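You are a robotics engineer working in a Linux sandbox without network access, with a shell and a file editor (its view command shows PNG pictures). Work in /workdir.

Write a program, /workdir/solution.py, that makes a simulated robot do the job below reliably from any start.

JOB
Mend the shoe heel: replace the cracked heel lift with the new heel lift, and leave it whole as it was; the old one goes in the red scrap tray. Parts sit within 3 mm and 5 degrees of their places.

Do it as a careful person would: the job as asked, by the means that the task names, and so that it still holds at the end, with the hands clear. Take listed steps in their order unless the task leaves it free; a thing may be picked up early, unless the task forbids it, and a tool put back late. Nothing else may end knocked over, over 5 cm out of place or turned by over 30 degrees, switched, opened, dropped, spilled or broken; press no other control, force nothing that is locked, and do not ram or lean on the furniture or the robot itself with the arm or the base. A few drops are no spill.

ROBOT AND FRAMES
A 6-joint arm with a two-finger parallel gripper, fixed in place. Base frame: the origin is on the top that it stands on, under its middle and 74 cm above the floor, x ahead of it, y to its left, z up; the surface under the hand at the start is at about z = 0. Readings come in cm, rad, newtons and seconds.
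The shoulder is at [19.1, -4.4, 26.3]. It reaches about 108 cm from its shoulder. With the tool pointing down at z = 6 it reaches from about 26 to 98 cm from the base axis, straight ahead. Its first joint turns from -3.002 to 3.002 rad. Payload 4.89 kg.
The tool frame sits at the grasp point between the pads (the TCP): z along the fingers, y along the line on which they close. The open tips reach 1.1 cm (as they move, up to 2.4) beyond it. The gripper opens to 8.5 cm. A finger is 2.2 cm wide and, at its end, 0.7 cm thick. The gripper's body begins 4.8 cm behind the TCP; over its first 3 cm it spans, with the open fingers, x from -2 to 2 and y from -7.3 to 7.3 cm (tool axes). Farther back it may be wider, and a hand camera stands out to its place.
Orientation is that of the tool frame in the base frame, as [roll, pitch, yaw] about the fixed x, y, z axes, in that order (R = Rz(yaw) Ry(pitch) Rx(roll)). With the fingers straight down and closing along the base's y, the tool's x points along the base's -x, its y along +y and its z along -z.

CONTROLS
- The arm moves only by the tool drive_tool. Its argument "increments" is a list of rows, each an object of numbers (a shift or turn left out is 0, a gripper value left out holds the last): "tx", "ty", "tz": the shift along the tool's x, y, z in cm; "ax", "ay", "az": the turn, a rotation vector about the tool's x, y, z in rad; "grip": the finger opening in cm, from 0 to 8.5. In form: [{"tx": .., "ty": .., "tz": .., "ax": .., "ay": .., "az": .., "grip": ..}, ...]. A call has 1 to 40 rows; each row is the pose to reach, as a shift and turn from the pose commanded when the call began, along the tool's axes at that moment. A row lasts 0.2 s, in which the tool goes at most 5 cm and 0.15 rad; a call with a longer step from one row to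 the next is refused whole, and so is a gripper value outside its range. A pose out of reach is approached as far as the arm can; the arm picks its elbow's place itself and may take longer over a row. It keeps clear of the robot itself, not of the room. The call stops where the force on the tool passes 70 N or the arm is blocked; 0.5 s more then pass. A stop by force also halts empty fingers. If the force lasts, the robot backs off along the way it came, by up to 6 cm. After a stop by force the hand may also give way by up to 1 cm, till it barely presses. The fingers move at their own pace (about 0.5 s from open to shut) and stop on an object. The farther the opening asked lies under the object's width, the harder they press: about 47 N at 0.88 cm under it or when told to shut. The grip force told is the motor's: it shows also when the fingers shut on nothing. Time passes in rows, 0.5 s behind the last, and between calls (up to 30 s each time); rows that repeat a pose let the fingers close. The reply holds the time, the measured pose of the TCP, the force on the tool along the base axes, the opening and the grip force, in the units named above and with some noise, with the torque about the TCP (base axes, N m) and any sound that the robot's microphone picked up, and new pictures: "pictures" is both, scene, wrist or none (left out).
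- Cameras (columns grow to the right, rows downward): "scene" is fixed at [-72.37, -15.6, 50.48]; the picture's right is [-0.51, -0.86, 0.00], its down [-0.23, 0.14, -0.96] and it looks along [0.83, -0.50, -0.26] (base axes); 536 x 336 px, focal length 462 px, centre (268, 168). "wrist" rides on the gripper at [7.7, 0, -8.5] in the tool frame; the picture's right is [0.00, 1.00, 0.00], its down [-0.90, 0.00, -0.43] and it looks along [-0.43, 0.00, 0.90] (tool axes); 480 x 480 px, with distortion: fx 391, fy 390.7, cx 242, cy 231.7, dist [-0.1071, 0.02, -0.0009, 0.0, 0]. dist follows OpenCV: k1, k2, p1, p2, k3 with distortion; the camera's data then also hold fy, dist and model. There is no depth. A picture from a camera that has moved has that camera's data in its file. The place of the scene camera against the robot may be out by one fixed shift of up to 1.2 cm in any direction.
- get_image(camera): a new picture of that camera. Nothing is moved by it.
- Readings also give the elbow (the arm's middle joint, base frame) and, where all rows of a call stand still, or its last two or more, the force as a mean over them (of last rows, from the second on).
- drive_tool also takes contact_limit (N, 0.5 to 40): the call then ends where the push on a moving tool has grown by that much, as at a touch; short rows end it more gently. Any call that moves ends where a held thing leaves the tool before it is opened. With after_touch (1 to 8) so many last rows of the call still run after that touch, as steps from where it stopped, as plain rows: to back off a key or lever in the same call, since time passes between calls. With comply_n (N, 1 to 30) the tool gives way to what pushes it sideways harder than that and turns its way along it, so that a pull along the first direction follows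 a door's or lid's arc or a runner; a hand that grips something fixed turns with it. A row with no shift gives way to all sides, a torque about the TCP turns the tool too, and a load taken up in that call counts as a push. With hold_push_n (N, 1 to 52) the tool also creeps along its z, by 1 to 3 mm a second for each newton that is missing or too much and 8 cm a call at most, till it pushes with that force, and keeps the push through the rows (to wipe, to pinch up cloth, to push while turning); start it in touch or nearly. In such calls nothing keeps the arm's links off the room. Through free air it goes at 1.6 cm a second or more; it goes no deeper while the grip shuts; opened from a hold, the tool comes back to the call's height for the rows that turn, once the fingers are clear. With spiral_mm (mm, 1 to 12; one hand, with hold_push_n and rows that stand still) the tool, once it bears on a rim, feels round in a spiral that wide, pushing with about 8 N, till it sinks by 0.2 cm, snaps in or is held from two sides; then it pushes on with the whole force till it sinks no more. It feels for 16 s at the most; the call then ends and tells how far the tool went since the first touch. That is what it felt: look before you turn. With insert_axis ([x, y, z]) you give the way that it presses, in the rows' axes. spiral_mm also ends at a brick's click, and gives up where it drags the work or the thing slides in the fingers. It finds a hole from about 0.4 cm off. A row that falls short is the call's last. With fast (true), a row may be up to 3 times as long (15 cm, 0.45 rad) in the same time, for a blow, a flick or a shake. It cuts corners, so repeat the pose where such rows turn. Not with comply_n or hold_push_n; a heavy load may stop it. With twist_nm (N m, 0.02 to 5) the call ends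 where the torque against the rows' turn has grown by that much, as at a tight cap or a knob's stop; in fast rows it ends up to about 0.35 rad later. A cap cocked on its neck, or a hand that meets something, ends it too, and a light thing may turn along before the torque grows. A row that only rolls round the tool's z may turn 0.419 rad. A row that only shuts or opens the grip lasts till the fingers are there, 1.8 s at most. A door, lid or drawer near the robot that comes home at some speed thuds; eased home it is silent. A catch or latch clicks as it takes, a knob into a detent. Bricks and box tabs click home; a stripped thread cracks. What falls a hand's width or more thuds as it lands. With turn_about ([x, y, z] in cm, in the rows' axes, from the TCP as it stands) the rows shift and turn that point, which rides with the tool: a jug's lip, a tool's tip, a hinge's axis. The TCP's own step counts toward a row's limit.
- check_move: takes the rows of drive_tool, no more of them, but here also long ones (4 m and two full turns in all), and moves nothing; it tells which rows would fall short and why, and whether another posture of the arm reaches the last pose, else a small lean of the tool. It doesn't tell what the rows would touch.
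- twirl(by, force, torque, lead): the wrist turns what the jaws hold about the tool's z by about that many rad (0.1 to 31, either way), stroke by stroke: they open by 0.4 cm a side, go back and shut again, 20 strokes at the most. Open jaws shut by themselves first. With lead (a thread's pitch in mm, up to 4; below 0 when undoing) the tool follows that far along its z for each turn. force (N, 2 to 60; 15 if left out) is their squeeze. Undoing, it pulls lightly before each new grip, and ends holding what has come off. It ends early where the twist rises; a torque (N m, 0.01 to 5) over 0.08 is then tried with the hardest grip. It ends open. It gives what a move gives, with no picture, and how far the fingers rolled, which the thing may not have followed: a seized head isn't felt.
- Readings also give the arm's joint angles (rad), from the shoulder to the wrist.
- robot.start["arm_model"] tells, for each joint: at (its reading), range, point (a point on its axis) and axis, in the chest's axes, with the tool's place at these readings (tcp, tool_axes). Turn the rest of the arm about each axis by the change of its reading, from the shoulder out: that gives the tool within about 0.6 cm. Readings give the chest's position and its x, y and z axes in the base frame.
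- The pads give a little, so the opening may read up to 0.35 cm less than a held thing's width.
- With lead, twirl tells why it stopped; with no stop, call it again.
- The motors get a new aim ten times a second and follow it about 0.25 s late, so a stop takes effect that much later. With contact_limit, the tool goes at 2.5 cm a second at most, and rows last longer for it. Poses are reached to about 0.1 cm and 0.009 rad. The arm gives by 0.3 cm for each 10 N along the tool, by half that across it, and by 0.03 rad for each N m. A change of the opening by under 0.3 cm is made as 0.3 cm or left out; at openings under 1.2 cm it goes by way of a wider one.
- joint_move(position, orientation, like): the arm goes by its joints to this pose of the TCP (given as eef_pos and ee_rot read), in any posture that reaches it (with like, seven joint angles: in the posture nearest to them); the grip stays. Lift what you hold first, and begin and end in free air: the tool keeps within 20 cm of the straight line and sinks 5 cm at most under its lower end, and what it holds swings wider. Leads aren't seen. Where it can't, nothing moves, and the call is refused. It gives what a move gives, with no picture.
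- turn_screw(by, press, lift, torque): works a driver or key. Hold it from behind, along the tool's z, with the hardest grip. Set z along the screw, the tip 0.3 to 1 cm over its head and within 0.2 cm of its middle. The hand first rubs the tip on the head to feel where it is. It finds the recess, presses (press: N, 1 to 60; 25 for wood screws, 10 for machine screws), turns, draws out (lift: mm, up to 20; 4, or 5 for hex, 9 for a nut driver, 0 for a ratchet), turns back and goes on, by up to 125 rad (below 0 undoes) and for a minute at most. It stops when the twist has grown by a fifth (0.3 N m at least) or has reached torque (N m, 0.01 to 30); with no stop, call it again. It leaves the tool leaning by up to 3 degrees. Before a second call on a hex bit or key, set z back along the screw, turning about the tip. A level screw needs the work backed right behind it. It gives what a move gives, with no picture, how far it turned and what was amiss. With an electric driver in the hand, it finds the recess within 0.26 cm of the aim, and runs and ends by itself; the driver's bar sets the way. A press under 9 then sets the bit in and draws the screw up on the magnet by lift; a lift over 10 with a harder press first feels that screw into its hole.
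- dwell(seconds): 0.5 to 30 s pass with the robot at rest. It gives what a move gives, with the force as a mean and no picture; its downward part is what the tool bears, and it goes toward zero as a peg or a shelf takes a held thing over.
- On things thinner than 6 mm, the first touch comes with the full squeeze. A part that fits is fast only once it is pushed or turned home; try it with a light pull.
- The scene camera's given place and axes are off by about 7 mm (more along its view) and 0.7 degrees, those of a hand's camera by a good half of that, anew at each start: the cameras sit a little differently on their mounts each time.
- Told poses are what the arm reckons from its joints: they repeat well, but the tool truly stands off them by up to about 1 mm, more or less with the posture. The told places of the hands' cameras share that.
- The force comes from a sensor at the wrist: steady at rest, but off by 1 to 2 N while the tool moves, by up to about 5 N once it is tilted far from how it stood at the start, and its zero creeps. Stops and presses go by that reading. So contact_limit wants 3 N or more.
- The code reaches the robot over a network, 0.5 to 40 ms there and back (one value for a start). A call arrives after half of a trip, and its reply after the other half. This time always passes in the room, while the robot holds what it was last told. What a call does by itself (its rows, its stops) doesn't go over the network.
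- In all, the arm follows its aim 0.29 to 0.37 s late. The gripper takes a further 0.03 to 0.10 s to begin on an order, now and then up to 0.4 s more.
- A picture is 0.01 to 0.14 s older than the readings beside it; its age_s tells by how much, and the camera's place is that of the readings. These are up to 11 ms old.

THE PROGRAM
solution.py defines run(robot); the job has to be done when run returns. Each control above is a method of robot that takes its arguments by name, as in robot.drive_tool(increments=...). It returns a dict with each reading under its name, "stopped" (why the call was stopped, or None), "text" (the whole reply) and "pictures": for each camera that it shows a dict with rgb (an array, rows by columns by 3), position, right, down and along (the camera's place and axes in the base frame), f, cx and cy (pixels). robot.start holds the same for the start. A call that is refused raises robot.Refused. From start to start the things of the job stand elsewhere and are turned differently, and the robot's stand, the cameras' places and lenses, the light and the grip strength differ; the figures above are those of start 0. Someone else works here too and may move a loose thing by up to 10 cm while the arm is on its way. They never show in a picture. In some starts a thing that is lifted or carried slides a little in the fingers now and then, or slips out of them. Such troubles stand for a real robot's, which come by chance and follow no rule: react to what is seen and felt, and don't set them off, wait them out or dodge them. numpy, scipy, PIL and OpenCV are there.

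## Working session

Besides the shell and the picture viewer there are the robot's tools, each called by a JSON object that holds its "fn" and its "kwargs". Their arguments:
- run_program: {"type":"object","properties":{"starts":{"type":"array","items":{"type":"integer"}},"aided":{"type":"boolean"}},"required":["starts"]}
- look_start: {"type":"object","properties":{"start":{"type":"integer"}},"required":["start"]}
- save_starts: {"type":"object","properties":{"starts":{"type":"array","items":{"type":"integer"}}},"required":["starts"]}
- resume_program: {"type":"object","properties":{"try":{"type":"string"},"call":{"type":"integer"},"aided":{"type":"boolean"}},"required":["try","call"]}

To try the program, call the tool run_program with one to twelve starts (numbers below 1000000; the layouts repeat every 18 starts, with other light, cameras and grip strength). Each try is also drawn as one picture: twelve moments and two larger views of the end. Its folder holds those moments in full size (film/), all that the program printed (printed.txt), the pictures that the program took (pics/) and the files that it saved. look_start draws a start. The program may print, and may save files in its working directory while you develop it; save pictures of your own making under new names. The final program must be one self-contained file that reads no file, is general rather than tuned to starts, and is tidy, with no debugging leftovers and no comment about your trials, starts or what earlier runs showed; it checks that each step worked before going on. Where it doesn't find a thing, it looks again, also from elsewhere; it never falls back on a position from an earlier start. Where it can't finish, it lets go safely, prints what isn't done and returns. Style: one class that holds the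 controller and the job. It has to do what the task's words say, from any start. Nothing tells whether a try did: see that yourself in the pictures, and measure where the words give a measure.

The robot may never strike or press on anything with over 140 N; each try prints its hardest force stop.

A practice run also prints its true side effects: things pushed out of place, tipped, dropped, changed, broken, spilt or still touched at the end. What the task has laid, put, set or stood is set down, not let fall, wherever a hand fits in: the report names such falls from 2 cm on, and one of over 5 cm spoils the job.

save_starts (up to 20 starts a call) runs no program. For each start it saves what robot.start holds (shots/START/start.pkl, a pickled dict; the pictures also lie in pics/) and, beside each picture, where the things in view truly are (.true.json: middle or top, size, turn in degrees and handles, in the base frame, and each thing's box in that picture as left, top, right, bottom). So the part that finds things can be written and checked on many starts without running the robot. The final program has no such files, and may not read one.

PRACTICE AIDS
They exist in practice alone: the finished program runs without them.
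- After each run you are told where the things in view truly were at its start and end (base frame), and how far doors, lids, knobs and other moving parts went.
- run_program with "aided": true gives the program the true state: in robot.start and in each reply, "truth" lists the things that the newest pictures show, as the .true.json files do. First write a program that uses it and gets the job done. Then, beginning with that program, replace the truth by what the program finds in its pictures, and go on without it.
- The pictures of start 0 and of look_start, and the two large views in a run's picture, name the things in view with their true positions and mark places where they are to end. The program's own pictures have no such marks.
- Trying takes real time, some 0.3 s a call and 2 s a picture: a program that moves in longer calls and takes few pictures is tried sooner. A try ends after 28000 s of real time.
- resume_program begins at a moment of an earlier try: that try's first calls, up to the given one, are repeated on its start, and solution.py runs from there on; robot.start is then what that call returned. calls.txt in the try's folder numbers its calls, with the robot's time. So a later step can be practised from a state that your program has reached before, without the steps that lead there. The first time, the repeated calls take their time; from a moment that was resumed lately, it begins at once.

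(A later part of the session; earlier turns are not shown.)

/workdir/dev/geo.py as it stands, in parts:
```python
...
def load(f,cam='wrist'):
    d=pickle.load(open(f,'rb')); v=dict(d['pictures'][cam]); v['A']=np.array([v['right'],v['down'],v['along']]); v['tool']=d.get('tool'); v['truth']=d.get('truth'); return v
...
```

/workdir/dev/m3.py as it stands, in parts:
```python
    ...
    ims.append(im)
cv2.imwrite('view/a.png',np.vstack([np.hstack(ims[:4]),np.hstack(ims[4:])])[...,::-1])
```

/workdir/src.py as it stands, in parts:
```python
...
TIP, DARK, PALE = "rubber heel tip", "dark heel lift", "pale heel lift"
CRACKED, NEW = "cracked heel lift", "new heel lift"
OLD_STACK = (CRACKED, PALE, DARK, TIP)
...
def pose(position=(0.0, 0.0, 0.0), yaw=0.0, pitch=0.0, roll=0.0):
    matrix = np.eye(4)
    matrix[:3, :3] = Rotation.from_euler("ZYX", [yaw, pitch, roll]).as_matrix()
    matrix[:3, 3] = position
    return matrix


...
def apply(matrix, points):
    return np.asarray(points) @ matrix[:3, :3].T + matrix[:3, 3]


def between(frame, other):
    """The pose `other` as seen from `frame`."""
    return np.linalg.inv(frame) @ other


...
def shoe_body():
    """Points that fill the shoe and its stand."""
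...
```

```bash
cd /workdir; for s in 0 1 3 6 10 13 14 15 16; do echo "== $s"; grep -E "match_shoe|mount|fit | shoe|touch_heel" runs/009_start$s/log.txt | sed -E 's/match_shoe\(.*\) -> /ms /; s/fit \(.*\) S/fit S/' | cut -c10-110 | awk '{$1=$1};1' | grep -v '^fit.*XX' | tr '\n' ';' | cut -c1-520; echo; done
cat > dev/cloud.py <<'E'
import sys,pickle,glob,numpy as np,cv2; sys.path.insert(0,'.')
import src
ims=[]
for d in sys.argv[1:]:
    P=np.load(d+'/scenery.npy'); f=sorted(glob.glob(d+'/v*.pkl')); S=pickle.load(open(f[-1],'rb'))['job']['shoe']
    im=np.full((480,480,3),255,np.uint8); pix=lambda p:(int(240+p[0]*6),int(300-p[1]*6))
    for p in src.shoe_body(): cv2.circle(im,pix(p),1,(0,0,0),-1)
    for p in src.apply(np.linalg.inv(S),P): cv2.circle(im,pix(p),2,tuple(int(x) for x in cv2.applyColorMap(np.uint8([[min(p[2]*9,255)]]),cv2.COLORMAP_JET)[0,0]),-1)
    for g in f:
        for t in pickle.load(open(g,'rb'))['truth'] or []:
            if t['name'] in('leaflet','new heel lift','red scrap tray','type board'):
                T=src.between(S,src.pose(t['centre'],np.radians(t['yaw']))); a,b=t['size'][0]/2,t['size'][1]/2
                cv2.polylines(im,[np.int32([pix(p) for p in src.apply(T,[(a,b,0),(-a,b,0),(-a,-b,0),(a,-b,0)])])],True,(255,0,255))
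    cv2.putText(im,d,(3,470),0,.6,(0,0,0)); ims.append(im)
while len(ims)%3: ims.append(ims[0]*0)
cv2.imwrite('view/a.png',cv2.resize(np.vstack([np.hstack(ims[i:i+3]) for i in range(0,len(ims),3)]),None,fx=.8,fy=.8,interpolation=cv2.INTER_AREA))
E
python3 dev/cloud.py runs/009_start*
```

```text
== 0
ms (0.80, B[30.99 -61.88 13.64|-88.0 0.0 0.0]);ms (0.88, B[30.59 -61.48 14.64|-90.0 0.0 0.0]);shoe [ 30.59 -61.48 -1.16] -90.0;mount B[0.36 -0.00 -0.72|-0.2 0.1 -0.1] scenery 283;ms (0.77, S[-0.60 0.40 16.80|0.0 0.0 0.0]) (1.2s);fit S[-0.60 0.40 16.80|0.0 0.0 0.0] -> (0.95, S[-0.55 0.35 17.12|-0.0 0.0 -0.0]);fit S[-0.55 0.35 17.12|-0.0 0.0 -0.0] -> (0.95, S[-0.55 0.35 17.12|-0.0 0.0 -0.0]);shoe [ 30.94 -60.93 0.16] -90.0;touch_heel() -> 15.79;shoe [ 3.094e+01 -6.093e+01 -1.000e-02] -90.0;

== 1
ms (0.69, B[70.71 -43.55 30.57|-136.0 0.0 0.0]);ms (0.78, B[71.51 -44.35 28.57|-136.0 0.0 0.0]);shoe [ 71.51 -44.35 12.77] -136.0;mount B[0.15 0.02 -1.25|-0.0 -0.1 0.7] scenery 229;ms (0.74, S[0.16 -0.99 16.80|0.0 0.0 0.0]) (1.1s);fit S[0.16 -0.99 16.80|0.0 0.0 0.0] -> (0.94, S[0.23 -1.02 17.11|1.1 -0.0 -0.0]);fit S[0.23 -1.02 17.11|1.1 -0.0 -0.0] -> (0.94, S[0.23 -1.02 17.11|1.1 -0.0 -0.0]);shoe [ 70.63 -43.77 14.08] -134.9;touch_heel() -> 29.72;shoe [ 70.63 -43.77 13.92] -134.9;

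== 3
ms (0.85, B[30.85 -61.17 13.26|-88.0 0.0 0.0]);ms (0.89, B[30.85 -61.17 13.26|-90.0 0.0 0.0]);shoe [ 30.85 -61.17 -2.54] -90.0;mount B[0.26 0.21 -0.77|0.3 -0.3 -0.5] scenery 234;ms (0.76, S[-0.20 0.00 17.80|0.0 0.0 0.0]) (1.2s);fit S[-0.20 0.00 17.80|0.0 0.0 0.0] -> (0.89, S[-0.22 0.04 18.35|0.1 0.0 0.0]);fit S[-0.22 0.04 18.35|0.1 0.0 0.0] -> (0.89, S[-0.22 0.04 18.35|0.1 0.0 0.0]);shoe [ 3.089e+01 -6.095e+01 1.000e-02] -89.9;touch_heel() -> 15.78;shoe [ 3.089e+01 -6.095e+01 -2.000e-02] -89.9;

== 6
ms (0.76, B[69.92 -29.55 30.43|-136.0 0.0 0.0]);ms (0.80, B[70.32 -29.55 29.43|-136.0 0.0 0.0]);shoe [ 70.32 -29.55 13.63] -136.0;mount B[0.06 -0.06 -0.27|-0.3 0.3 -0.5] scenery 262;ms (0.76, S[-0.29 0.28 15.80|0.0 0.0 0.0]) (1.1s);fit S[-0.29 0.28 15.80|0.0 0.0 0.0] -> (0.93, S[-0.32 0.27 16.27|0.9 0.0 -0.0]);fit S[-0.32 0.27 16.27|0.9 0.0 -0.0] -> (0.93, S[-0.32 0.27 16.27|0.9 0.0 -0.0]);shoe [ 70.73 -29.52 14.1 ] -135.1;touch_heel() -> 29.75;shoe [ 70.73 -29.52 13.95] -135.1;

== 10
ms (0.70, B[75.57 13.95 30.26|-96.0 0.0 0.0]);ms (0.74, B[75.97 13.95 29.26|-92.0 0.0 0.0]);shoe [75.97 13.95 13.46] -92.0;mount B[0.03 -0.34 -0.42|-0.5 0.2 -0.3] scenery 247;ms (0.70, S[-0.20 -0.01 15.80|2.0 0.0 0.0]) (1.1s);fit S[-0.20 -0.01 15.80|2.0 0.0 0.0] -> (0.96, S[-0.17 -0.03 16.33|2.1 -0.0 0.0]);fit S[-0.17 -0.03 16.33|2.1 -0.0 0.0] -> (0.96, S[-0.17 -0.03 16.33|2.1 -0.0 0.0]);shoe [75.94 14.12 13.99] -89.9;touch_heel() -> 29.80;shoe [75.94 14.12 14. ] -89.9;

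== 13
ms (0.70, B[76.68 25.41 13.90|0.0 0.0 0.0]);ms (0.85, B[76.28 25.41 13.90|0.0 0.0 0.0]);shoe [76.28 25.41 -1.9 ] 0.0;mount B[0.36 0.18 -0.95|-0.2 -0.0 -0.3] scenery 202;ms (0.80, S[-0.40 0.40 17.30|0.0 0.0 0.0]) (1.1s);fit S[-0.40 0.40 17.30|0.0 0.0 0.0] -> (0.76, S[-0.34 0.35 17.66|0.2 -0.0 -0.0]);fit S[-0.34 0.35 17.66|0.2 -0.0 -0.0] -> (0.76, S[-0.34 0.35 17.66|0.2 -0.0 -0.0]);shoe [ 7.594e+01 2.577e+01 -4.000e-02] 0.2;touch_heel() -> 15.69;shoe [75.94 25.77 -0.11] 0.2;

== 14
ms (0.74, B[66.28 25.36 13.90|0.0 0.0 0.0]);ms (0.86, B[65.88 25.76 15.90|0.0 0.0 0.0]);shoe [65.88 25.76 0.1 ] 0.0;mount B[0.04 -0.38 0.05|0.4 0.3 -0.5] scenery 163;ms (0.79, S[0.00 0.20 15.30|0.0 0.0 0.0]) (1.1s);fit S[0.00 0.20 15.30|0.0 0.0 0.0] -> (0.96, S[-0.02 0.21 15.78|-0.2 0.0 -0.0]);fit S[-0.02 0.21 15.78|-0.2 0.0 -0.0] -> (0.96, S[-0.02 0.21 15.78|-0.2 0.0 -0.0]);shoe [65.86 25.97 0.08] -0.2;touch_heel() -> 15.69;shoe [65.86 25.97 -0.11] -0.2;

== 15
ms (0.56, B[67.19 -33.60 28.65|-144.0 0.0 0.0]);ms (0.81, B[67.19 -33.20 29.65|-136.0 0.0 0.0]);shoe [ 67.19 -33.2 13.85] -136.0;mount B[0.05 -0.27 0.04|-0.5 0.3 0.1] scenery 123;ms (0.76, S[-0.14 -0.14 15.30|0.0 0.0 0.0]) (1.1s);fit S[-0.14 -0.14 15.30|0.0 0.0 0.0] -> (0.92, S[-0.10 -0.09 15.88|0.9 -0.0 -0.0]);fit S[-0.10 -0.09 15.88|0.9 -0.0 -0.0] -> (0.93, S[-0.10 -0.09 15.88|0.9 -0.0 -0.0]);shoe [ 67.2 -33.06 13.93] -135.1;touch_heel() -> 29.77;shoe [ 67.2 -33.06 13.96] -135.1;

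== 16
ms (0.48, B[70.79 -48.89 32.52|-152.0 0.0 0.0]);ms (0.75, B[71.19 -50.89 29.52|-140.0 0.0 0.0]);shoe [ 71.19 -50.89 13.72] -140.0;mount B[-0.35 -0.36 -0.14|0.2 0.3 0.3] scenery 221;ms (0.75, S[0.33 -0.54 15.80|4.0 0.0 0.0]) (1.0s);fit S[0.33 -0.54 15.80|4.0 0.0 0.0] -> (0.83, S[0.37 -0.45 15.86|5.2 -0.0 0.0]);fit S[0.37 -0.45 15.86|5.2 -0.0 0.0] -> (0.82, S[0.37 -0.45 15.86|5.2 -0.0 0.0]);shoe [ 70.62 -50.78 13.78] -134.8;touch_heel() -> 29.70;shoe [ 70.62 -50.78 13.9 ] -134.8;
```

View /workdir/view/a.png

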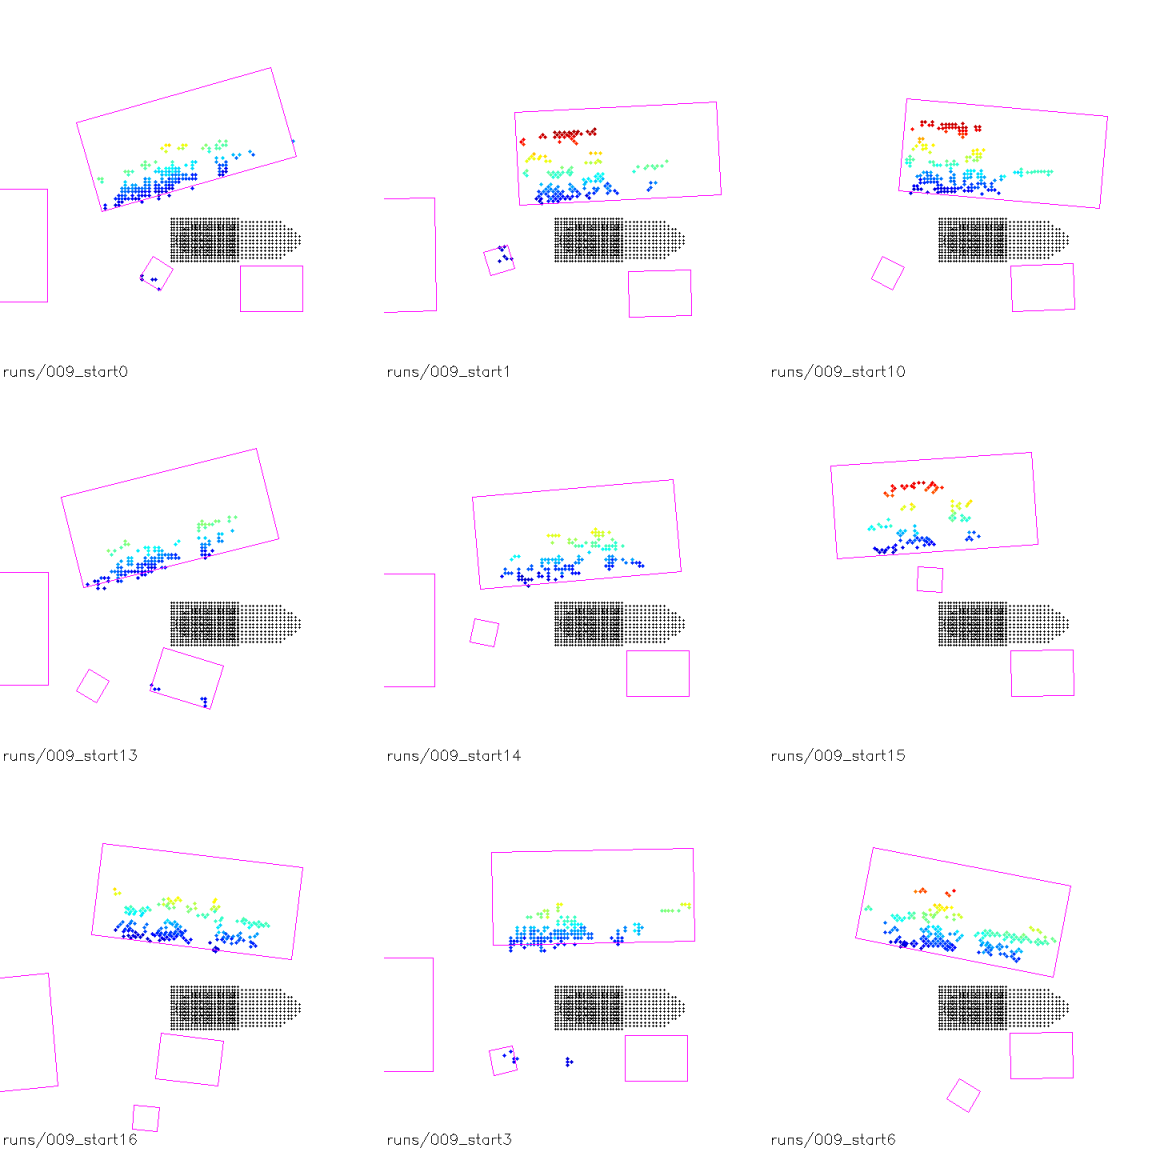

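```bash
cd /workdir && ls && cat src.py
```

```text
__pycache__
dev
pics
runs
sheet.py
shots
solution.py
src.py
start0
view
"""Mend a stacked shoe heel.

The layers come off the heel's two pins one by one and are parked on the table, the cracked
lift goes in the scrap tray, and the heel is built up again on the new lift.

Lengths are in cm, angles in rad, forces in N. A pose is a 4 x 4 matrix in the base frame.
A lift's frame lies in the middle of its top face with x toward the straight edge. The shoe's
frame lies on the table under the heel with x toward the toe. The hand's frame lies at the TCP,
with z up the fingers and x the way that the camera looks.
"""
from itertools import combinations, product
from types import SimpleNamespace

import cv2
import numpy as np
from scipy.optimize import least_squares
from scipy.spatial import cKDTree
from scipy.spatial.transform import Rotation

TIP, DARK, PALE = "rubber heel tip", "dark heel lift", "pale heel lift"
CRACKED, NEW = "cracked heel lift", "new heel lift"
OLD_STACK = (CRACKED, PALE, DARK, TIP)
NEW_STACK = (NEW, PALE, DARK, TIP)

# Colours against the table's: log(red / green), log(green / blue), log(green); mean and spread.
COLOURS = {
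    TIP: ((0.01, -0.02, -1.5), (0.10, 0.10, 0.6)),
    DARK: ((0.35, 0.27, -1.6), (0.12, 0.12, 0.5)),
    PALE: ((0.17, 0.31, -0.45), (0.10, 0.10, 0.5)),
    CRACKED: ((0.05, 0.09, -0.8), (0.08, 0.08, 0.35)),
    NEW: ((0.49, 0.44, -0.95), (0.13, 0.13, 0.5)),
    "sole": ((0.21, 0.34, -0.35), (0.10, 0.12, 0.5)),
    "upper": ((0.48, 0.33, -1.1), (0.12, 0.10, 0.4)),
    "tray": ((0.82, 0.05, -1.1), (0.30, 0.15, 0.7)),
}

LIFT_THICKNESS, LIFT_RADIUS, LIFT_HALF_LENGTH = 1.0, 2.5, 2.6
SEAT_HEIGHT, PIN_HEIGHT, HEEL_HEIGHT = 11.8, 15.3, 15.8
SHOE_X = (-3.2, -2.0, 0.0, 6.0, 10.0, 14.5, 18.0, 21.0, 22.4)
SHOE_HALF_WIDTH = (0.8, 2.4, 3.0, 3.0, 3.8, 4.5, 4.0, 2.4, 0.8)
SHOE_BOTTOM = (7.0, 7.0, 7.0, 7.0, 8.0, 11.0, 12.0, 12.5, 13.5)
SHOE_TOP = (11.8, 11.8, 11.8, 12.5, 14.5, 15.5, 15.5, 15.0, 14.5)
TRAY_HALF, TRAY_RIM, TRAY_FLOOR = (6.5, 4.75), 2.4, 0.4

WIDE, OPEN, SQUEEZE, PRESSING = 8.5, 6.4, 0.95, 1.5
FINGER_REACH = ((0.0, 2.0, 4.0, 5.0, 6.0, 7.0, 8.5), (2.44, 2.46, 2.29, 2.13, 1.94, 1.66, 1.13))
GRIP_AHEAD, GRIP_ABOVE = 0.7, 1.38
TRAVEL_HEIGHT, SURVEY_HEIGHT = 20.5, 27.5
CAMERA_BEHIND, CAMERA_ABOVE = 7.7, 8.5
HAND_TO_TOOL = np.diag([-1.0, 1.0, -1.0, 1.0])


class Trouble(Exception):
    """A step did not work out."""


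def pose(position=(0.0, 0.0, 0.0), yaw=0.0, pitch=0.0, roll=0.0):
    matrix = np.eye(4)
    matrix[:3, :3] = Rotation.from_euler("ZYX", [yaw, pitch, roll]).as_matrix()
    matrix[:3, 3] = position
    return matrix


def angles(matrix):
    return Rotation.from_matrix(matrix[:3, :3]).as_euler("ZYX")


def raised(matrix, height):
    return pose((0.0, 0.0, height)) @ matrix


def apply(matrix, points):
    return np.asarray(points) @ matrix[:3, :3].T + matrix[:3, 3]


def between(frame, other):
    """The pose `other` as seen from `frame`."""
    return np.linalg.inv(frame) @ other


def wrap(angle):
    return (angle + np.pi) % (2 * np.pi) - np.pi


def bearing(point):
    return np.arctan2(point[1], point[0])


def grid(xs, ys, zs=(0.0,)):
    return np.array(list(product(xs, ys, zs)))


def lift_distance(x, y):
    """Signed distance from a lift's outline."""
    round_back = np.hypot(np.minimum(x + LIFT_HALF_LENGTH - LIFT_RADIUS, 0), y) - LIFT_RADIUS
    return np.maximum(round_back, x - LIFT_HALF_LENGTH)


def tray_distance(x, y):
    return np.maximum(abs(x) - TRAY_HALF[0], abs(y) - TRAY_HALF[1])


def sole_distance(x, y):
    sides = abs(y) - np.interp(x, SHOE_X, SHOE_HALF_WIDTH)
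    return np.maximum(sides, np.maximum(LIFT_HALF_LENGTH - x, x - SHOE_X[-1]))


def lift_outline():
    """Points round a lift's top face and their outward normals."""
    turn = np.linspace(0.5 * np.pi, 1.5 * np.pi, 34)
    normals = [(np.cos(a), np.sin(a), 0.0) for a in turn]
    points = [LIFT_RADIUS * np.array(n) + (LIFT_RADIUS - LIFT_HALF_LENGTH, 0, 0) for n in normals]
    for x, side in product(np.linspace(0.15, 2.3, 10), (-1.0, 1.0)):
        points.append((x, side * LIFT_RADIUS, 0.0))
        normals.append((0.0, side, 0.0))
    for y in np.linspace(-2.2, 2.2, 22):
        points.append((LIFT_HALF_LENGTH, y, 0.0))
        normals.append((1.0, 0.0, 0.0))
    return np.array(points), np.array(normals)


def shoe_body():
    """Points that fill the shoe and its stand."""
    points = grid(np.arange(-3.2, 22.6, 0.8), np.arange(-4.5, 4.6, 0.75), np.arange(7.0, 16.1, 1.0))
    x, y, z = points.T
    inside = ((abs(y) <= np.interp(x, SHOE_X, SHOE_HALF_WIDTH))
              & (z >= np.interp(x, SHOE_X, SHOE_BOTTOM)) & (z <= np.interp(x, SHOE_X, SHOE_TOP) + 0.5))
    heel = (lift_distance(x, y) < 0.2) & (z > SEAT_HEIGHT)
    plate = grid(np.linspace(-4.3, 9.6, 24), np.linspace(-4.4, 4.4, 16), (1.0,))
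    post = grid((0.5, 2.0, 3.5), (-1.5, 0.0, 1.5), np.arange(1.0, 7.0))
    return np.vstack([points[inside | heel], plate, post])


def hand_boxes(opening):
    """The boxes that the hand fills: centres and half sizes, for y >= 0."""
    jaw, reach = opening / 2, np.interp(opening, *FINGER_REACH)
    boxes = np.array([
        [(-1.1, jaw, -reach), (1.1, jaw + 0.8, 1.0 - reach)],
        [(-1.1, jaw, 1.0 - reach), (1.1, jaw + 1.5, 3.8 - reach)],
        [(-2.0, -1.0, 3.8 - reach), (2.0, jaw + 3.1, 9.0)],
        [(-3.9, -1.0, 7.8), (3.9, 3.9, 24.0)],
        [(-10.0, -1.0, 7.3), (5.6, 1.9, 12.0)]])
    return boxes.mean(axis=1), (boxes[:, 1] - boxes[:, 0]) / 2


def make_view(picture):
    """A picture with its camera, and its colours taken against the table's."""
    rgb = picture["rgb"].astype(np.float32)
    red, green, blue = np.moveaxis(np.log(cv2.GaussianBlur(rgb, (0, 0), 1.2) + 8), 2, 0)
    colour = np.dstack([red - green, green - blue, green])
    grey = colour[::4, ::4].reshape(-1, 3)
    chroma = np.hypot(grey[:, 0], grey[:, 1])
    grey = grey[chroma <= max(0.27, np.percentile(chroma, 10))]
    colour -= np.median(grey[grey[:, 2] >= np.percentile(grey[:, 2], 45)], axis=0)
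    told = np.eye(4)
    told[:3] = np.column_stack([picture[key] for key in ("right", "down", "along", "position")])
    lens = np.array([[picture["f"], 0, picture["cx"]],
                     [0, picture.get("fy", picture["f"]), picture["cy"]], [0, 0, 1]], float)
    return SimpleNamespace(rgb=rgb, colour=colour, told=told, camera=told, lens=lens,
                           distortion=np.array(picture.get("dist", np.zeros(5)), float),
                           clear=np.ones(rgb.shape[:2], np.float32))


def project(view, points):
    """Pixels of points in the base frame; those far out of sight land outside the picture."""
    local = apply(np.linalg.inv(view.camera), points)
    x, y = np.moveaxis(local[..., :2] / np.maximum(local[..., 2:], 1e-3), -1, 0)
    x, y = np.clip(x, -1.2, 1.2), np.clip(y, -1.2, 1.2)
    k1, k2, p1, p2, k3 = view.distortion
    r = x * x + y * y
    radial = 1 + r * (k1 + r * (k2 + r * k3))
    bent = np.stack([x * radial + 2 * p1 * x * y + p2 * (r + 2 * x * x),
                     y * radial + p1 * (r + 2 * y * y) + 2 * p2 * x * y], axis=-1)
    return bent * np.diag(view.lens)[:2] + view.lens[:2, 2]


def sight_lines(view, pixels):
    """Unit vectors toward pixels, in the camera's frame."""
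    flat = cv2.undistortPoints(np.array(pixels, float).reshape(-1, 1, 2), view.lens, view.distortion)
    lines = np.column_stack([flat.reshape(-1, 2), np.ones(len(flat))])
    return lines / np.linalg.norm(lines, axis=1, keepdims=True)


def sample(image, pixels):
    """The image's values at pixels; zero outside it."""
    where = np.atleast_3d(pixels[None] if pixels.ndim == 2 else pixels).astype(np.float32)
    values = cv2.remap(image, where[..., 0], where[..., 1], cv2.INTER_LINEAR)
    return values[0] if pixels.ndim == 2 else values


def likeness(colour, name):
    mean, spread = np.float32(COLOURS[name])
    return np.exp(-0.5 * (((colour - mean) / spread) ** 2).sum(axis=-1) ** 2 / 3)


def match(views, plane, half, step, shapes, yaws, size):
    """Find coloured shapes in a plane, within `half` of its origin.

    `shapes` holds (colour, distance function, width of the rim that is of another colour), and
    none reaches farther than `size`. Returns the best score, at most 1, and its pose.
    """
    margin = int(np.ceil(size / step))
    count = int(np.ceil(half / step)) + margin
    x, y = np.meshgrid(*[np.arange(-count, count + 1) * step] * 2)
    points = apply(plane, np.dstack([x, y, np.zeros_like(x)]))
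    pixels = [project(view, points) for view in views]
    seen = [sample(view.clear, at) for view, at in zip(views, pixels)]
    colours = [sample(view.colour, at) for view, at in zip(views, pixels)]
    maps = [sum(s * (likeness(c, name) - 0.5) for s, c in zip(seen, colours)) / np.maximum(sum(seen), 1)
            for name, _, _ in shapes]
    near = (slice(count - margin, count + margin + 1),) * 2
    best = (-1.0, plane)
    for yaw in yaws:
        along = x[near] * np.cos(yaw) + y[near] * np.sin(yaw)
        across = y[near] * np.cos(yaw) - x[near] * np.sin(yaw)
        scores = 0
        for values, (_, distance, rim) in zip(maps, shapes):
            away = distance(along, across)
            inside, outside = away <= 0, (away > 0) & (away <= rim)
            kernel = np.float32(inside / inside.sum() - outside / outside.sum())
            scores = scores + cv2.matchTemplate(np.float32(values), kernel, cv2.TM_CCORR) / len(shapes)
        row, column = np.unravel_index(scores.argmax(), scores.shape)
        if scores[row, column] > best[0]:
            at = (row + margin, column + margin)
            best = (float(scores[row, column]), plane @ pose((x[at], y[at], 0.0), yaw))
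    return best


def find_edges(view, pixels, normals, reach):
    """How far along the normals the clearest edge lies from each pixel, and how clear it is."""
    steps = np.arange(-reach - 1.5, reach + 1.6, 0.5)
    line = pixels[:, None] + steps[None, :, None] * normals[:, None]
    aside = (normals[:, ::-1] * (1, -1))[:, None]
    profile = sum(sample(view.rgb, line + shift * aside) for shift in (-1.5, 0, 1.5)) / 3
    slope = np.linalg.norm(profile[:, 4:] - profile[:, :-4], axis=2)
    steps = steps[2:-2]
    index = (slope * np.exp(-0.5 * (steps / reach) ** 2))[:, 1:-1].argmax(axis=1) + 1
    before, peak, after = (slope[np.arange(len(index)), index + k] for k in (-1, 0, 1))
    shift = np.clip(0.5 * (after - before) / np.maximum(2 * peak - before - after, 1e-3), -1, 1)
    contrast = peak / (profile.mean(axis=(1, 2)) + 30)
    return steps[index] + 0.5 * shift, np.clip((contrast - 0.06) / 0.12, 0, 1)


def fit_lift(views, guess, slack, depth=LIFT_THICKNESS):
    """Fit a lift's outline to the edges in the views.

    `slack` tells how far the guess may be out (x, y, z, yaw, pitch, roll). Sides that face a camera
    end `depth` under the top. Returns the share of the outline that lies on edges, and the pose.
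    """
    outline, normals = lift_outline()
    change, stiffness = np.zeros(6), np.diag(4.0 / np.square(slack))
    nudges = [pose(nudge[:3], *nudge[3:]) for nudge in 1e-3 * np.eye(6)]
    for reach in (8, 6, 4, 3, 3, 3):
        lift = guess @ pose(change[:3], *change[3:])
        slopes, offsets, weights, seen = [], [], [], 0
        for view in views:
            facing = ((between(lift, view.camera)[:3, 3] - outline) * normals).sum(axis=1) > 0
            points = outline - np.outer(facing, (0, 0, depth))
            pixels = project(view, apply(lift, points))
            tangent = project(view, apply(lift, points + 0.05 * np.cross(normals, (0, 0, 1)))) - pixels
            across = tangent[:, ::-1] * (1, -1) / (np.linalg.norm(tangent, axis=1, keepdims=True) + 1e-9)
            offset, clearness = find_edges(view, pixels, across, reach)
            visible = sample(view.clear, pixels) > 0.99
            slopes.append(np.column_stack([
                ((project(view, apply(lift @ nudge, points)) - pixels) * across).sum(axis=1) / 1e-3
                for nudge in nudges]))
            offsets.append(offset)
            weights.append(clearness * visible)
            seen += visible.sum()
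        slope, offset, clearness = np.vstack(slopes), np.concatenate(offsets), np.concatenate(weights)
        weighted = slope.T * (clearness / (1 + (offset / (0.3 * reach)) ** 2))
        change += np.linalg.solve(weighted @ slope + stiffness, weighted @ offset - stiffness @ change)
    share = ((abs(offset) < 1.3) & (clearness > 0.3)).sum() / max(seen, 0.8 * len(outline))
    return float(share), guess @ pose(change[:3], *change[3:])


def feature_pairs(views):
    """For each two views, the sight lines of the features that both show."""
    sift, matcher = cv2.SIFT_create(contrastThreshold=0.012), cv2.BFMatcher()
    features = []
    for view in views:
        grey = cv2.normalize(view.rgb.mean(axis=2), None, 0, 255, cv2.NORM_MINMAX, cv2.CV_8U)
        marks, codes = sift.detectAndCompute(grey, np.uint8(view.clear))
        if len(marks) > 1:
            features.append((view, sight_lines(view, [np.subtract(m.pt, 0.25) for m in marks]), codes))
    pairs = []
    for (first, lines, codes), (second, other_lines, other_codes) in combinations(features, 2):
        good = [best for best, rival in matcher.knnMatch(codes, other_codes, k=2)
                if best.distance < 0.75 * rival.distance]
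        if good and np.linalg.norm(first.told[:3, 3] - second.told[:3, 3]) > 3:
            pairs.append((first.told, lines[[m.queryIdx for m in good]],
                          second.told, other_lines[[m.trainIdx for m in good]]))
    return pairs


def cross_lines(pairs, mount):
    """Where matched sight lines meet, by what angle they miss, and at what angle they cross."""
    points, misses, spreads = [], [], []
    for told, lines, other_told, other_lines in pairs:
        first, second = told @ mount, other_told @ mount
        a, b = lines @ first[:3, :3].T, other_lines @ second[:3, :3].T
        base, normal = second[:3, 3] - first[:3, 3], np.cross(a, b)
        spread = np.linalg.norm(normal, axis=1) + 1e-9
        distance = (np.cross(base, b) * normal).sum(axis=1) / spread ** 2
        points.append(first[:3, 3] + distance[:, None] * a)
        misses.append(normal @ base / np.sqrt((np.cross(base, a) ** 2 + np.cross(base, b) ** 2).sum(axis=1)))
        spreads.append(spread * (distance > 5))
    return np.vstack(points), np.concatenate(misses), np.concatenate(spreads)


class HeelMender:
    """The arm's controller and the job."""

    def __init__(self, robot):
        self.robot = robot
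        self.state = robot.start
        self.mount = np.eye(4)
        self.shoe = None
        self.scenery = np.zeros((0, 3))
        self.survey_views = []
        self.tray = None
        self.places = {}
        self.held = None
        self.in_hand = np.eye(4)

    # ----- moving -----

    @property
    def hand(self):
        tool = pose(self.state["eef_pos"], *self.state["ee_rot"][::-1])
        return tool @ HAND_TO_TOOL

    @property
    def table(self):
        return self.shoe[2, 3]

    def last_joint_at(self, goal):
        """About where the wrist's last joint stands at the goal, and the turn that takes it there."""
        unturned = self.state["joint angles"][-1] + wrap(bearing(goal[:3, 3]) - bearing(self.hand[:3, 3]))
        joint = wrap(unturned - (angles(goal)[0] - angles(self.hand)[0]))
        return joint, unturned - joint

    def rows_to(self, goal, step, turn_step=0.12):
        """Rows for a straight way to the goal that turns the way the wrist allows."""
        start = self.hand
        shift, turn = goal[:3, 3] - start[:3, 3], angles(goal) - angles(start)
        turn[0] = self.last_joint_at(goal)[1]
        count = int(max(np.linalg.norm(shift) / step, np.linalg.norm(turn) / turn_step)) + 1
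        rows = []
        for share in np.arange(1, count + 1) / count:
            way = pose(start[:3, 3] + share * shift, *(angles(start) + share * turn))
            change = between(start @ HAND_TO_TOOL, way @ HAND_TO_TOOL)
            values = [*change[:3, 3], *Rotation.from_matrix(change[:3, :3]).as_rotvec()]
            rows.append(dict(zip(("tx", "ty", "tz", "ax", "ay", "az"), map(float, values))))
        return rows

    def can_reach(self, goal):
        if abs(self.last_joint_at(goal)[0]) > 2.85:
            return False
        return "fall short" not in self.robot.check_move(increments=self.rows_to(goal, 15.0, 0.8))["text"]

    def drive(self, rows, **options):
        """Run rows; tells whether the call was stopped early."""
        self.state = self.robot.drive_tool(increments=rows, **options)
        if self.held and self.state["grasp_force"] < 5:
            self.places[self.held] = self.hand @ self.in_hand
            lost, self.held = self.held, None
            raise Trouble(f"the {lost} left the fingers")
        return bool(self.state["stopped"])

    def move(self, goal, step=3.0):
        """Go through free air."""
        for _ in range(4):
            rows = self.rows_to(goal, step)
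            if self.drive((rows + rows[-1:] * 2)[:40]):
                break
            if len(rows) <= 40 and np.linalg.norm(self.hand[:3, 3] - goal[:3, 3]) < 0.4:
                return
        raise Trouble(f"the hand did not get where it should ({self.state['stopped']})")

    def feel(self, goal, limit=5.0, step=0.3):
        """Go slowly until something is touched; tells whether it was."""
        while True:
            rows = self.rows_to(goal, step)
            if self.drive(rows[:40], contact_limit=limit):
                return True
            if len(rows) <= 40:
                return False

    def set_fingers(self, opening):
        self.drive([{"grip": float(opening)}] * 3)

    def rise(self, height=TRAVEL_HEIGHT, step=1.5):
        """Go straight up to a height over the table, unless the hand is there already."""
        missing = self.table + height - self.hand[2, 3]
        if missing > 0.5:
            self.move(raised(self.hand, missing), step)

    def travel(self, goal):
        """Go over the shoe's height to the goal, or to above it if it lies lower."""
        self.rise()
        self.move(raised(goal, max(0.0, self.table + TRAVEL_HEIGHT - goal[2, 3])))

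    # ----- looking -----

    def look(self):
        """A picture from the hand's camera, with the fingers and what they hold masked out."""
        view = make_view(self.robot.get_image(camera="wrist")["pictures"]["wrist"])
        view.camera = view.told @ self.mount
        rows, columns = np.indices(view.clear.shape)
        middle, half_gap = view.lens[0, 2], 14 * self.state["gripper_width"] - 14
        view.clear[(rows > 262) & (abs(columns - middle) > half_gap) | (rows > 465)] = 0
        if self.held:
            view.clear[(rows > 200) & (abs(columns - middle) < 110)] = 0
        return view

    def station(self, target, height, heading, slope=0.35):
        """The upright hand at a height from which the camera sees the target `slope` ahead per cm down."""
        ahead = CAMERA_BEHIND - slope * (height + CAMERA_ABOVE - target[2])
        return pose((target[0], target[1], height), heading) @ pose((ahead, 0.0, 0.0))

    def shoe_hints(self):
        """Places to look for the shoe: behind leather in the scene picture, then all round."""
        view = make_view(self.robot.start["pictures"]["scene"])
        leather = cv2.morphologyEx(np.uint8(likeness(view.colour, "upper") > 0.4), cv2.MORPH_OPEN, np.ones((3, 3)))
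        _, _, stats, centres = cv2.connectedComponentsWithStats(leather)
        start = np.array(self.robot.start["eef_pos"])
        for blob, drop in product(1 + np.argsort(-stats[1:, cv2.CC_STAT_AREA])[:2], (27, 32, 22)):
            line = view.camera[:3, :3] @ sight_lines(view, [centres[blob]])[0]
            if line[2] < -0.05:
                yield view.camera[:3, 3] + line * (start[2] - drop - view.camera[2, 3]) / line[2]
        for turn in (0.0, -0.4, 0.4, -0.8, 0.8, -1.2, 1.2):
            for radius in (70, 50):
                heading = bearing(start) + turn
                yield np.array([radius * np.cos(heading), radius * np.sin(heading), start[2] - 27])

    def look_from_above(self, target):
        """Look at a point from no lower than the hand began, as closely as the arm reaches."""
        lowest = self.robot.start["eef_pos"][2]
        for back, extra in product((0, 8, 16, 24), (8, 0)):
            goal = self.station(target, lowest + extra, bearing(target), 0.42) @ pose((-back, 0, 0), 0, -back / 50)
            if np.linalg.norm(goal[:2, 3]) > 35 and self.can_reach(goal):
                self.move(goal)
                return [self.look()]
        return []

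    @staticmethod
    def match_shoe(views, centre, half, heights, yaws, step):
        """The best score of the tip and the sole at any of these heights, and the tip's pose."""
        shapes = [(TIP, lift_distance, 1.0), ("sole", sole_distance, 1.5)]
        return max((match(views, pose((*centre[:2], z)), half, step, shapes, yaws, 24.5) for z in heights),
                   key=lambda found: found[0])

    def find_shoe(self):
        """Get the shoe's pose to a cm or so."""
        heights = self.robot.start["eef_pos"][2] + HEEL_HEIGHT - np.arange(26.0, 51.0, 3.0)
        for hint in self.shoe_hints():
            views = self.look_from_above(hint)
            if not views:
                continue
            score, tip = self.match_shoe(views, hint, 30, heights, np.radians(np.arange(0, 360, 8)), 0.7)
            if score < 0.35:
                continue
            views += self.look_from_above(apply(tip, (8.0, 0.0, 0.0)))
            yaws = angles(tip)[0] + np.radians(np.arange(-12, 13, 2))
            score, tip = self.match_shoe(views, tip[:3, 3], 10, tip[2, 3] + np.arange(-7.0, 7.1), yaws, 0.4)
            if score > 0.55:
                self.shoe = raised(tip, -HEEL_HEIGHT)
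                self.survey_views = views
                return
        raise Trouble("the shoe was not found")

    def circle_heel(self):
        """Pictures of the heel and the table round it from many sides."""
        tip = apply(self.shoe, (0.0, 0.0, HEEL_HEIGHT))
        height, outward = self.table + SURVEY_HEIGHT, bearing(tip)
        leaning = pose((*tip[:2], height), outward) @ pose((-7.0, 0.0, 0.0), 0.0, -0.45)
        upright = [pose((*tip[:2], height), outward) @ pose((-2.0, 0.0, 0.0), turn)
                   for turn in (2.2, 1.1, 0.0, -1.1, -2.2, np.pi)]
        views = []
        for goal in [leaning] + sorted(upright, key=lambda goal: self.last_joint_at(goal)[0]):
            if self.can_reach(goal):
                self.move(goal)
                views.append(self.look())
        if len(views) < 4:
            raise Trouble("the heel is out of reach")
        return views

    def calibrate(self, views):
        """Work out how the camera truly sits on the hand, and map the tall things about the shoe."""
        pairs = feature_pairs(views)
        if not pairs:
            raise Trouble("the pictures show too little to calibrate the camera by")
        usual = np.array([0.4, 0.4, 0.4, 0.008, 0.008, 0.008])

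        def misfit(error):
            misses = cross_lines(pairs, pose(error[:3], *error[3:]))[1] * views[0].lens[0, 0]
            return np.concatenate([misses, 0.3 * error / usual])

        error = np.zeros(6)
        for tolerance in (4.0, 1.5, 0.5):
            error = least_squares(misfit, error, loss="cauchy", f_scale=tolerance, x_scale=usual).x
        self.mount = pose(error[:3], *error[3:])
        for view in views:
            view.camera = view.told @ self.mount
        points, misses, spreads = cross_lines(pairs, self.mount)
        points = points[(abs(misses) < 0.002) & (spreads > 0.12)]
        if len(points) < 30:
            raise Trouble("the pictures show too little to calibrate the camera by")
        points = points[(points[:, 2] > self.table + 2) & (points[:, 2] < self.table + 40)]
        points = points[cKDTree(apply(self.shoe, shoe_body())).query(points)[0] > 3.5]
        points = np.unique(np.round(points / 0.7), axis=0) * 0.7
        self.scenery = points[cKDTree(points).query_ball_point(points, 2.5, return_length=True) > 3]

    def measure_heel(self, views):
        """Get the shoe's pose to a millimetre from the outline of the tip and the dark lift."""
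        tip = raised(self.shoe, HEEL_HEIGHT)
        yaws = angles(tip)[0] + np.radians(np.arange(-6, 7, 2))
        _, tip = self.match_shoe(views, tip[:3, 3], 2.5, tip[2, 3] + np.arange(-2.5, 2.6, 0.5), yaws, 0.2)
        for _ in range(2):
            share, tip = fit_lift(views, tip, (0.5, 0.5, 0.8, 0.1, 1e-4, 1e-4), 2 * LIFT_THICKNESS)
        if share < 0.5:
            raise Trouble("the heel's outline was not made out")
        self.shoe = raised(tip, -HEEL_HEIGHT)

    def touch_heel(self):
        """Touch the tip with the fingers nearly shut; returns the height of its top."""
        reach = np.interp(PRESSING, *FINGER_REACH)
        on_top = self.shoe @ pose((0.1, 0.0, HEEL_HEIGHT + reach))
        self.travel(on_top)
        self.set_fingers(PRESSING)
        if not self.feel(raised(on_top, -1.0), 4.0, 0.15):
            raise Trouble("the heel's top was not felt")
        return self.hand[2, 3] - reach

    def survey(self):
        self.find_shoe()
        views = self.circle_heel()
        self.survey_views += views
        self.calibrate(self.survey_views)
        self.measure_heel(views)
        self.shoe[2, 3] = self.touch_heel() - HEEL_HEIGHT
        self.rise()
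        self.set_fingers(WIDE)

    def run(self):
        self.survey()


def run(robot):
    HeelMender(robot).run()
```

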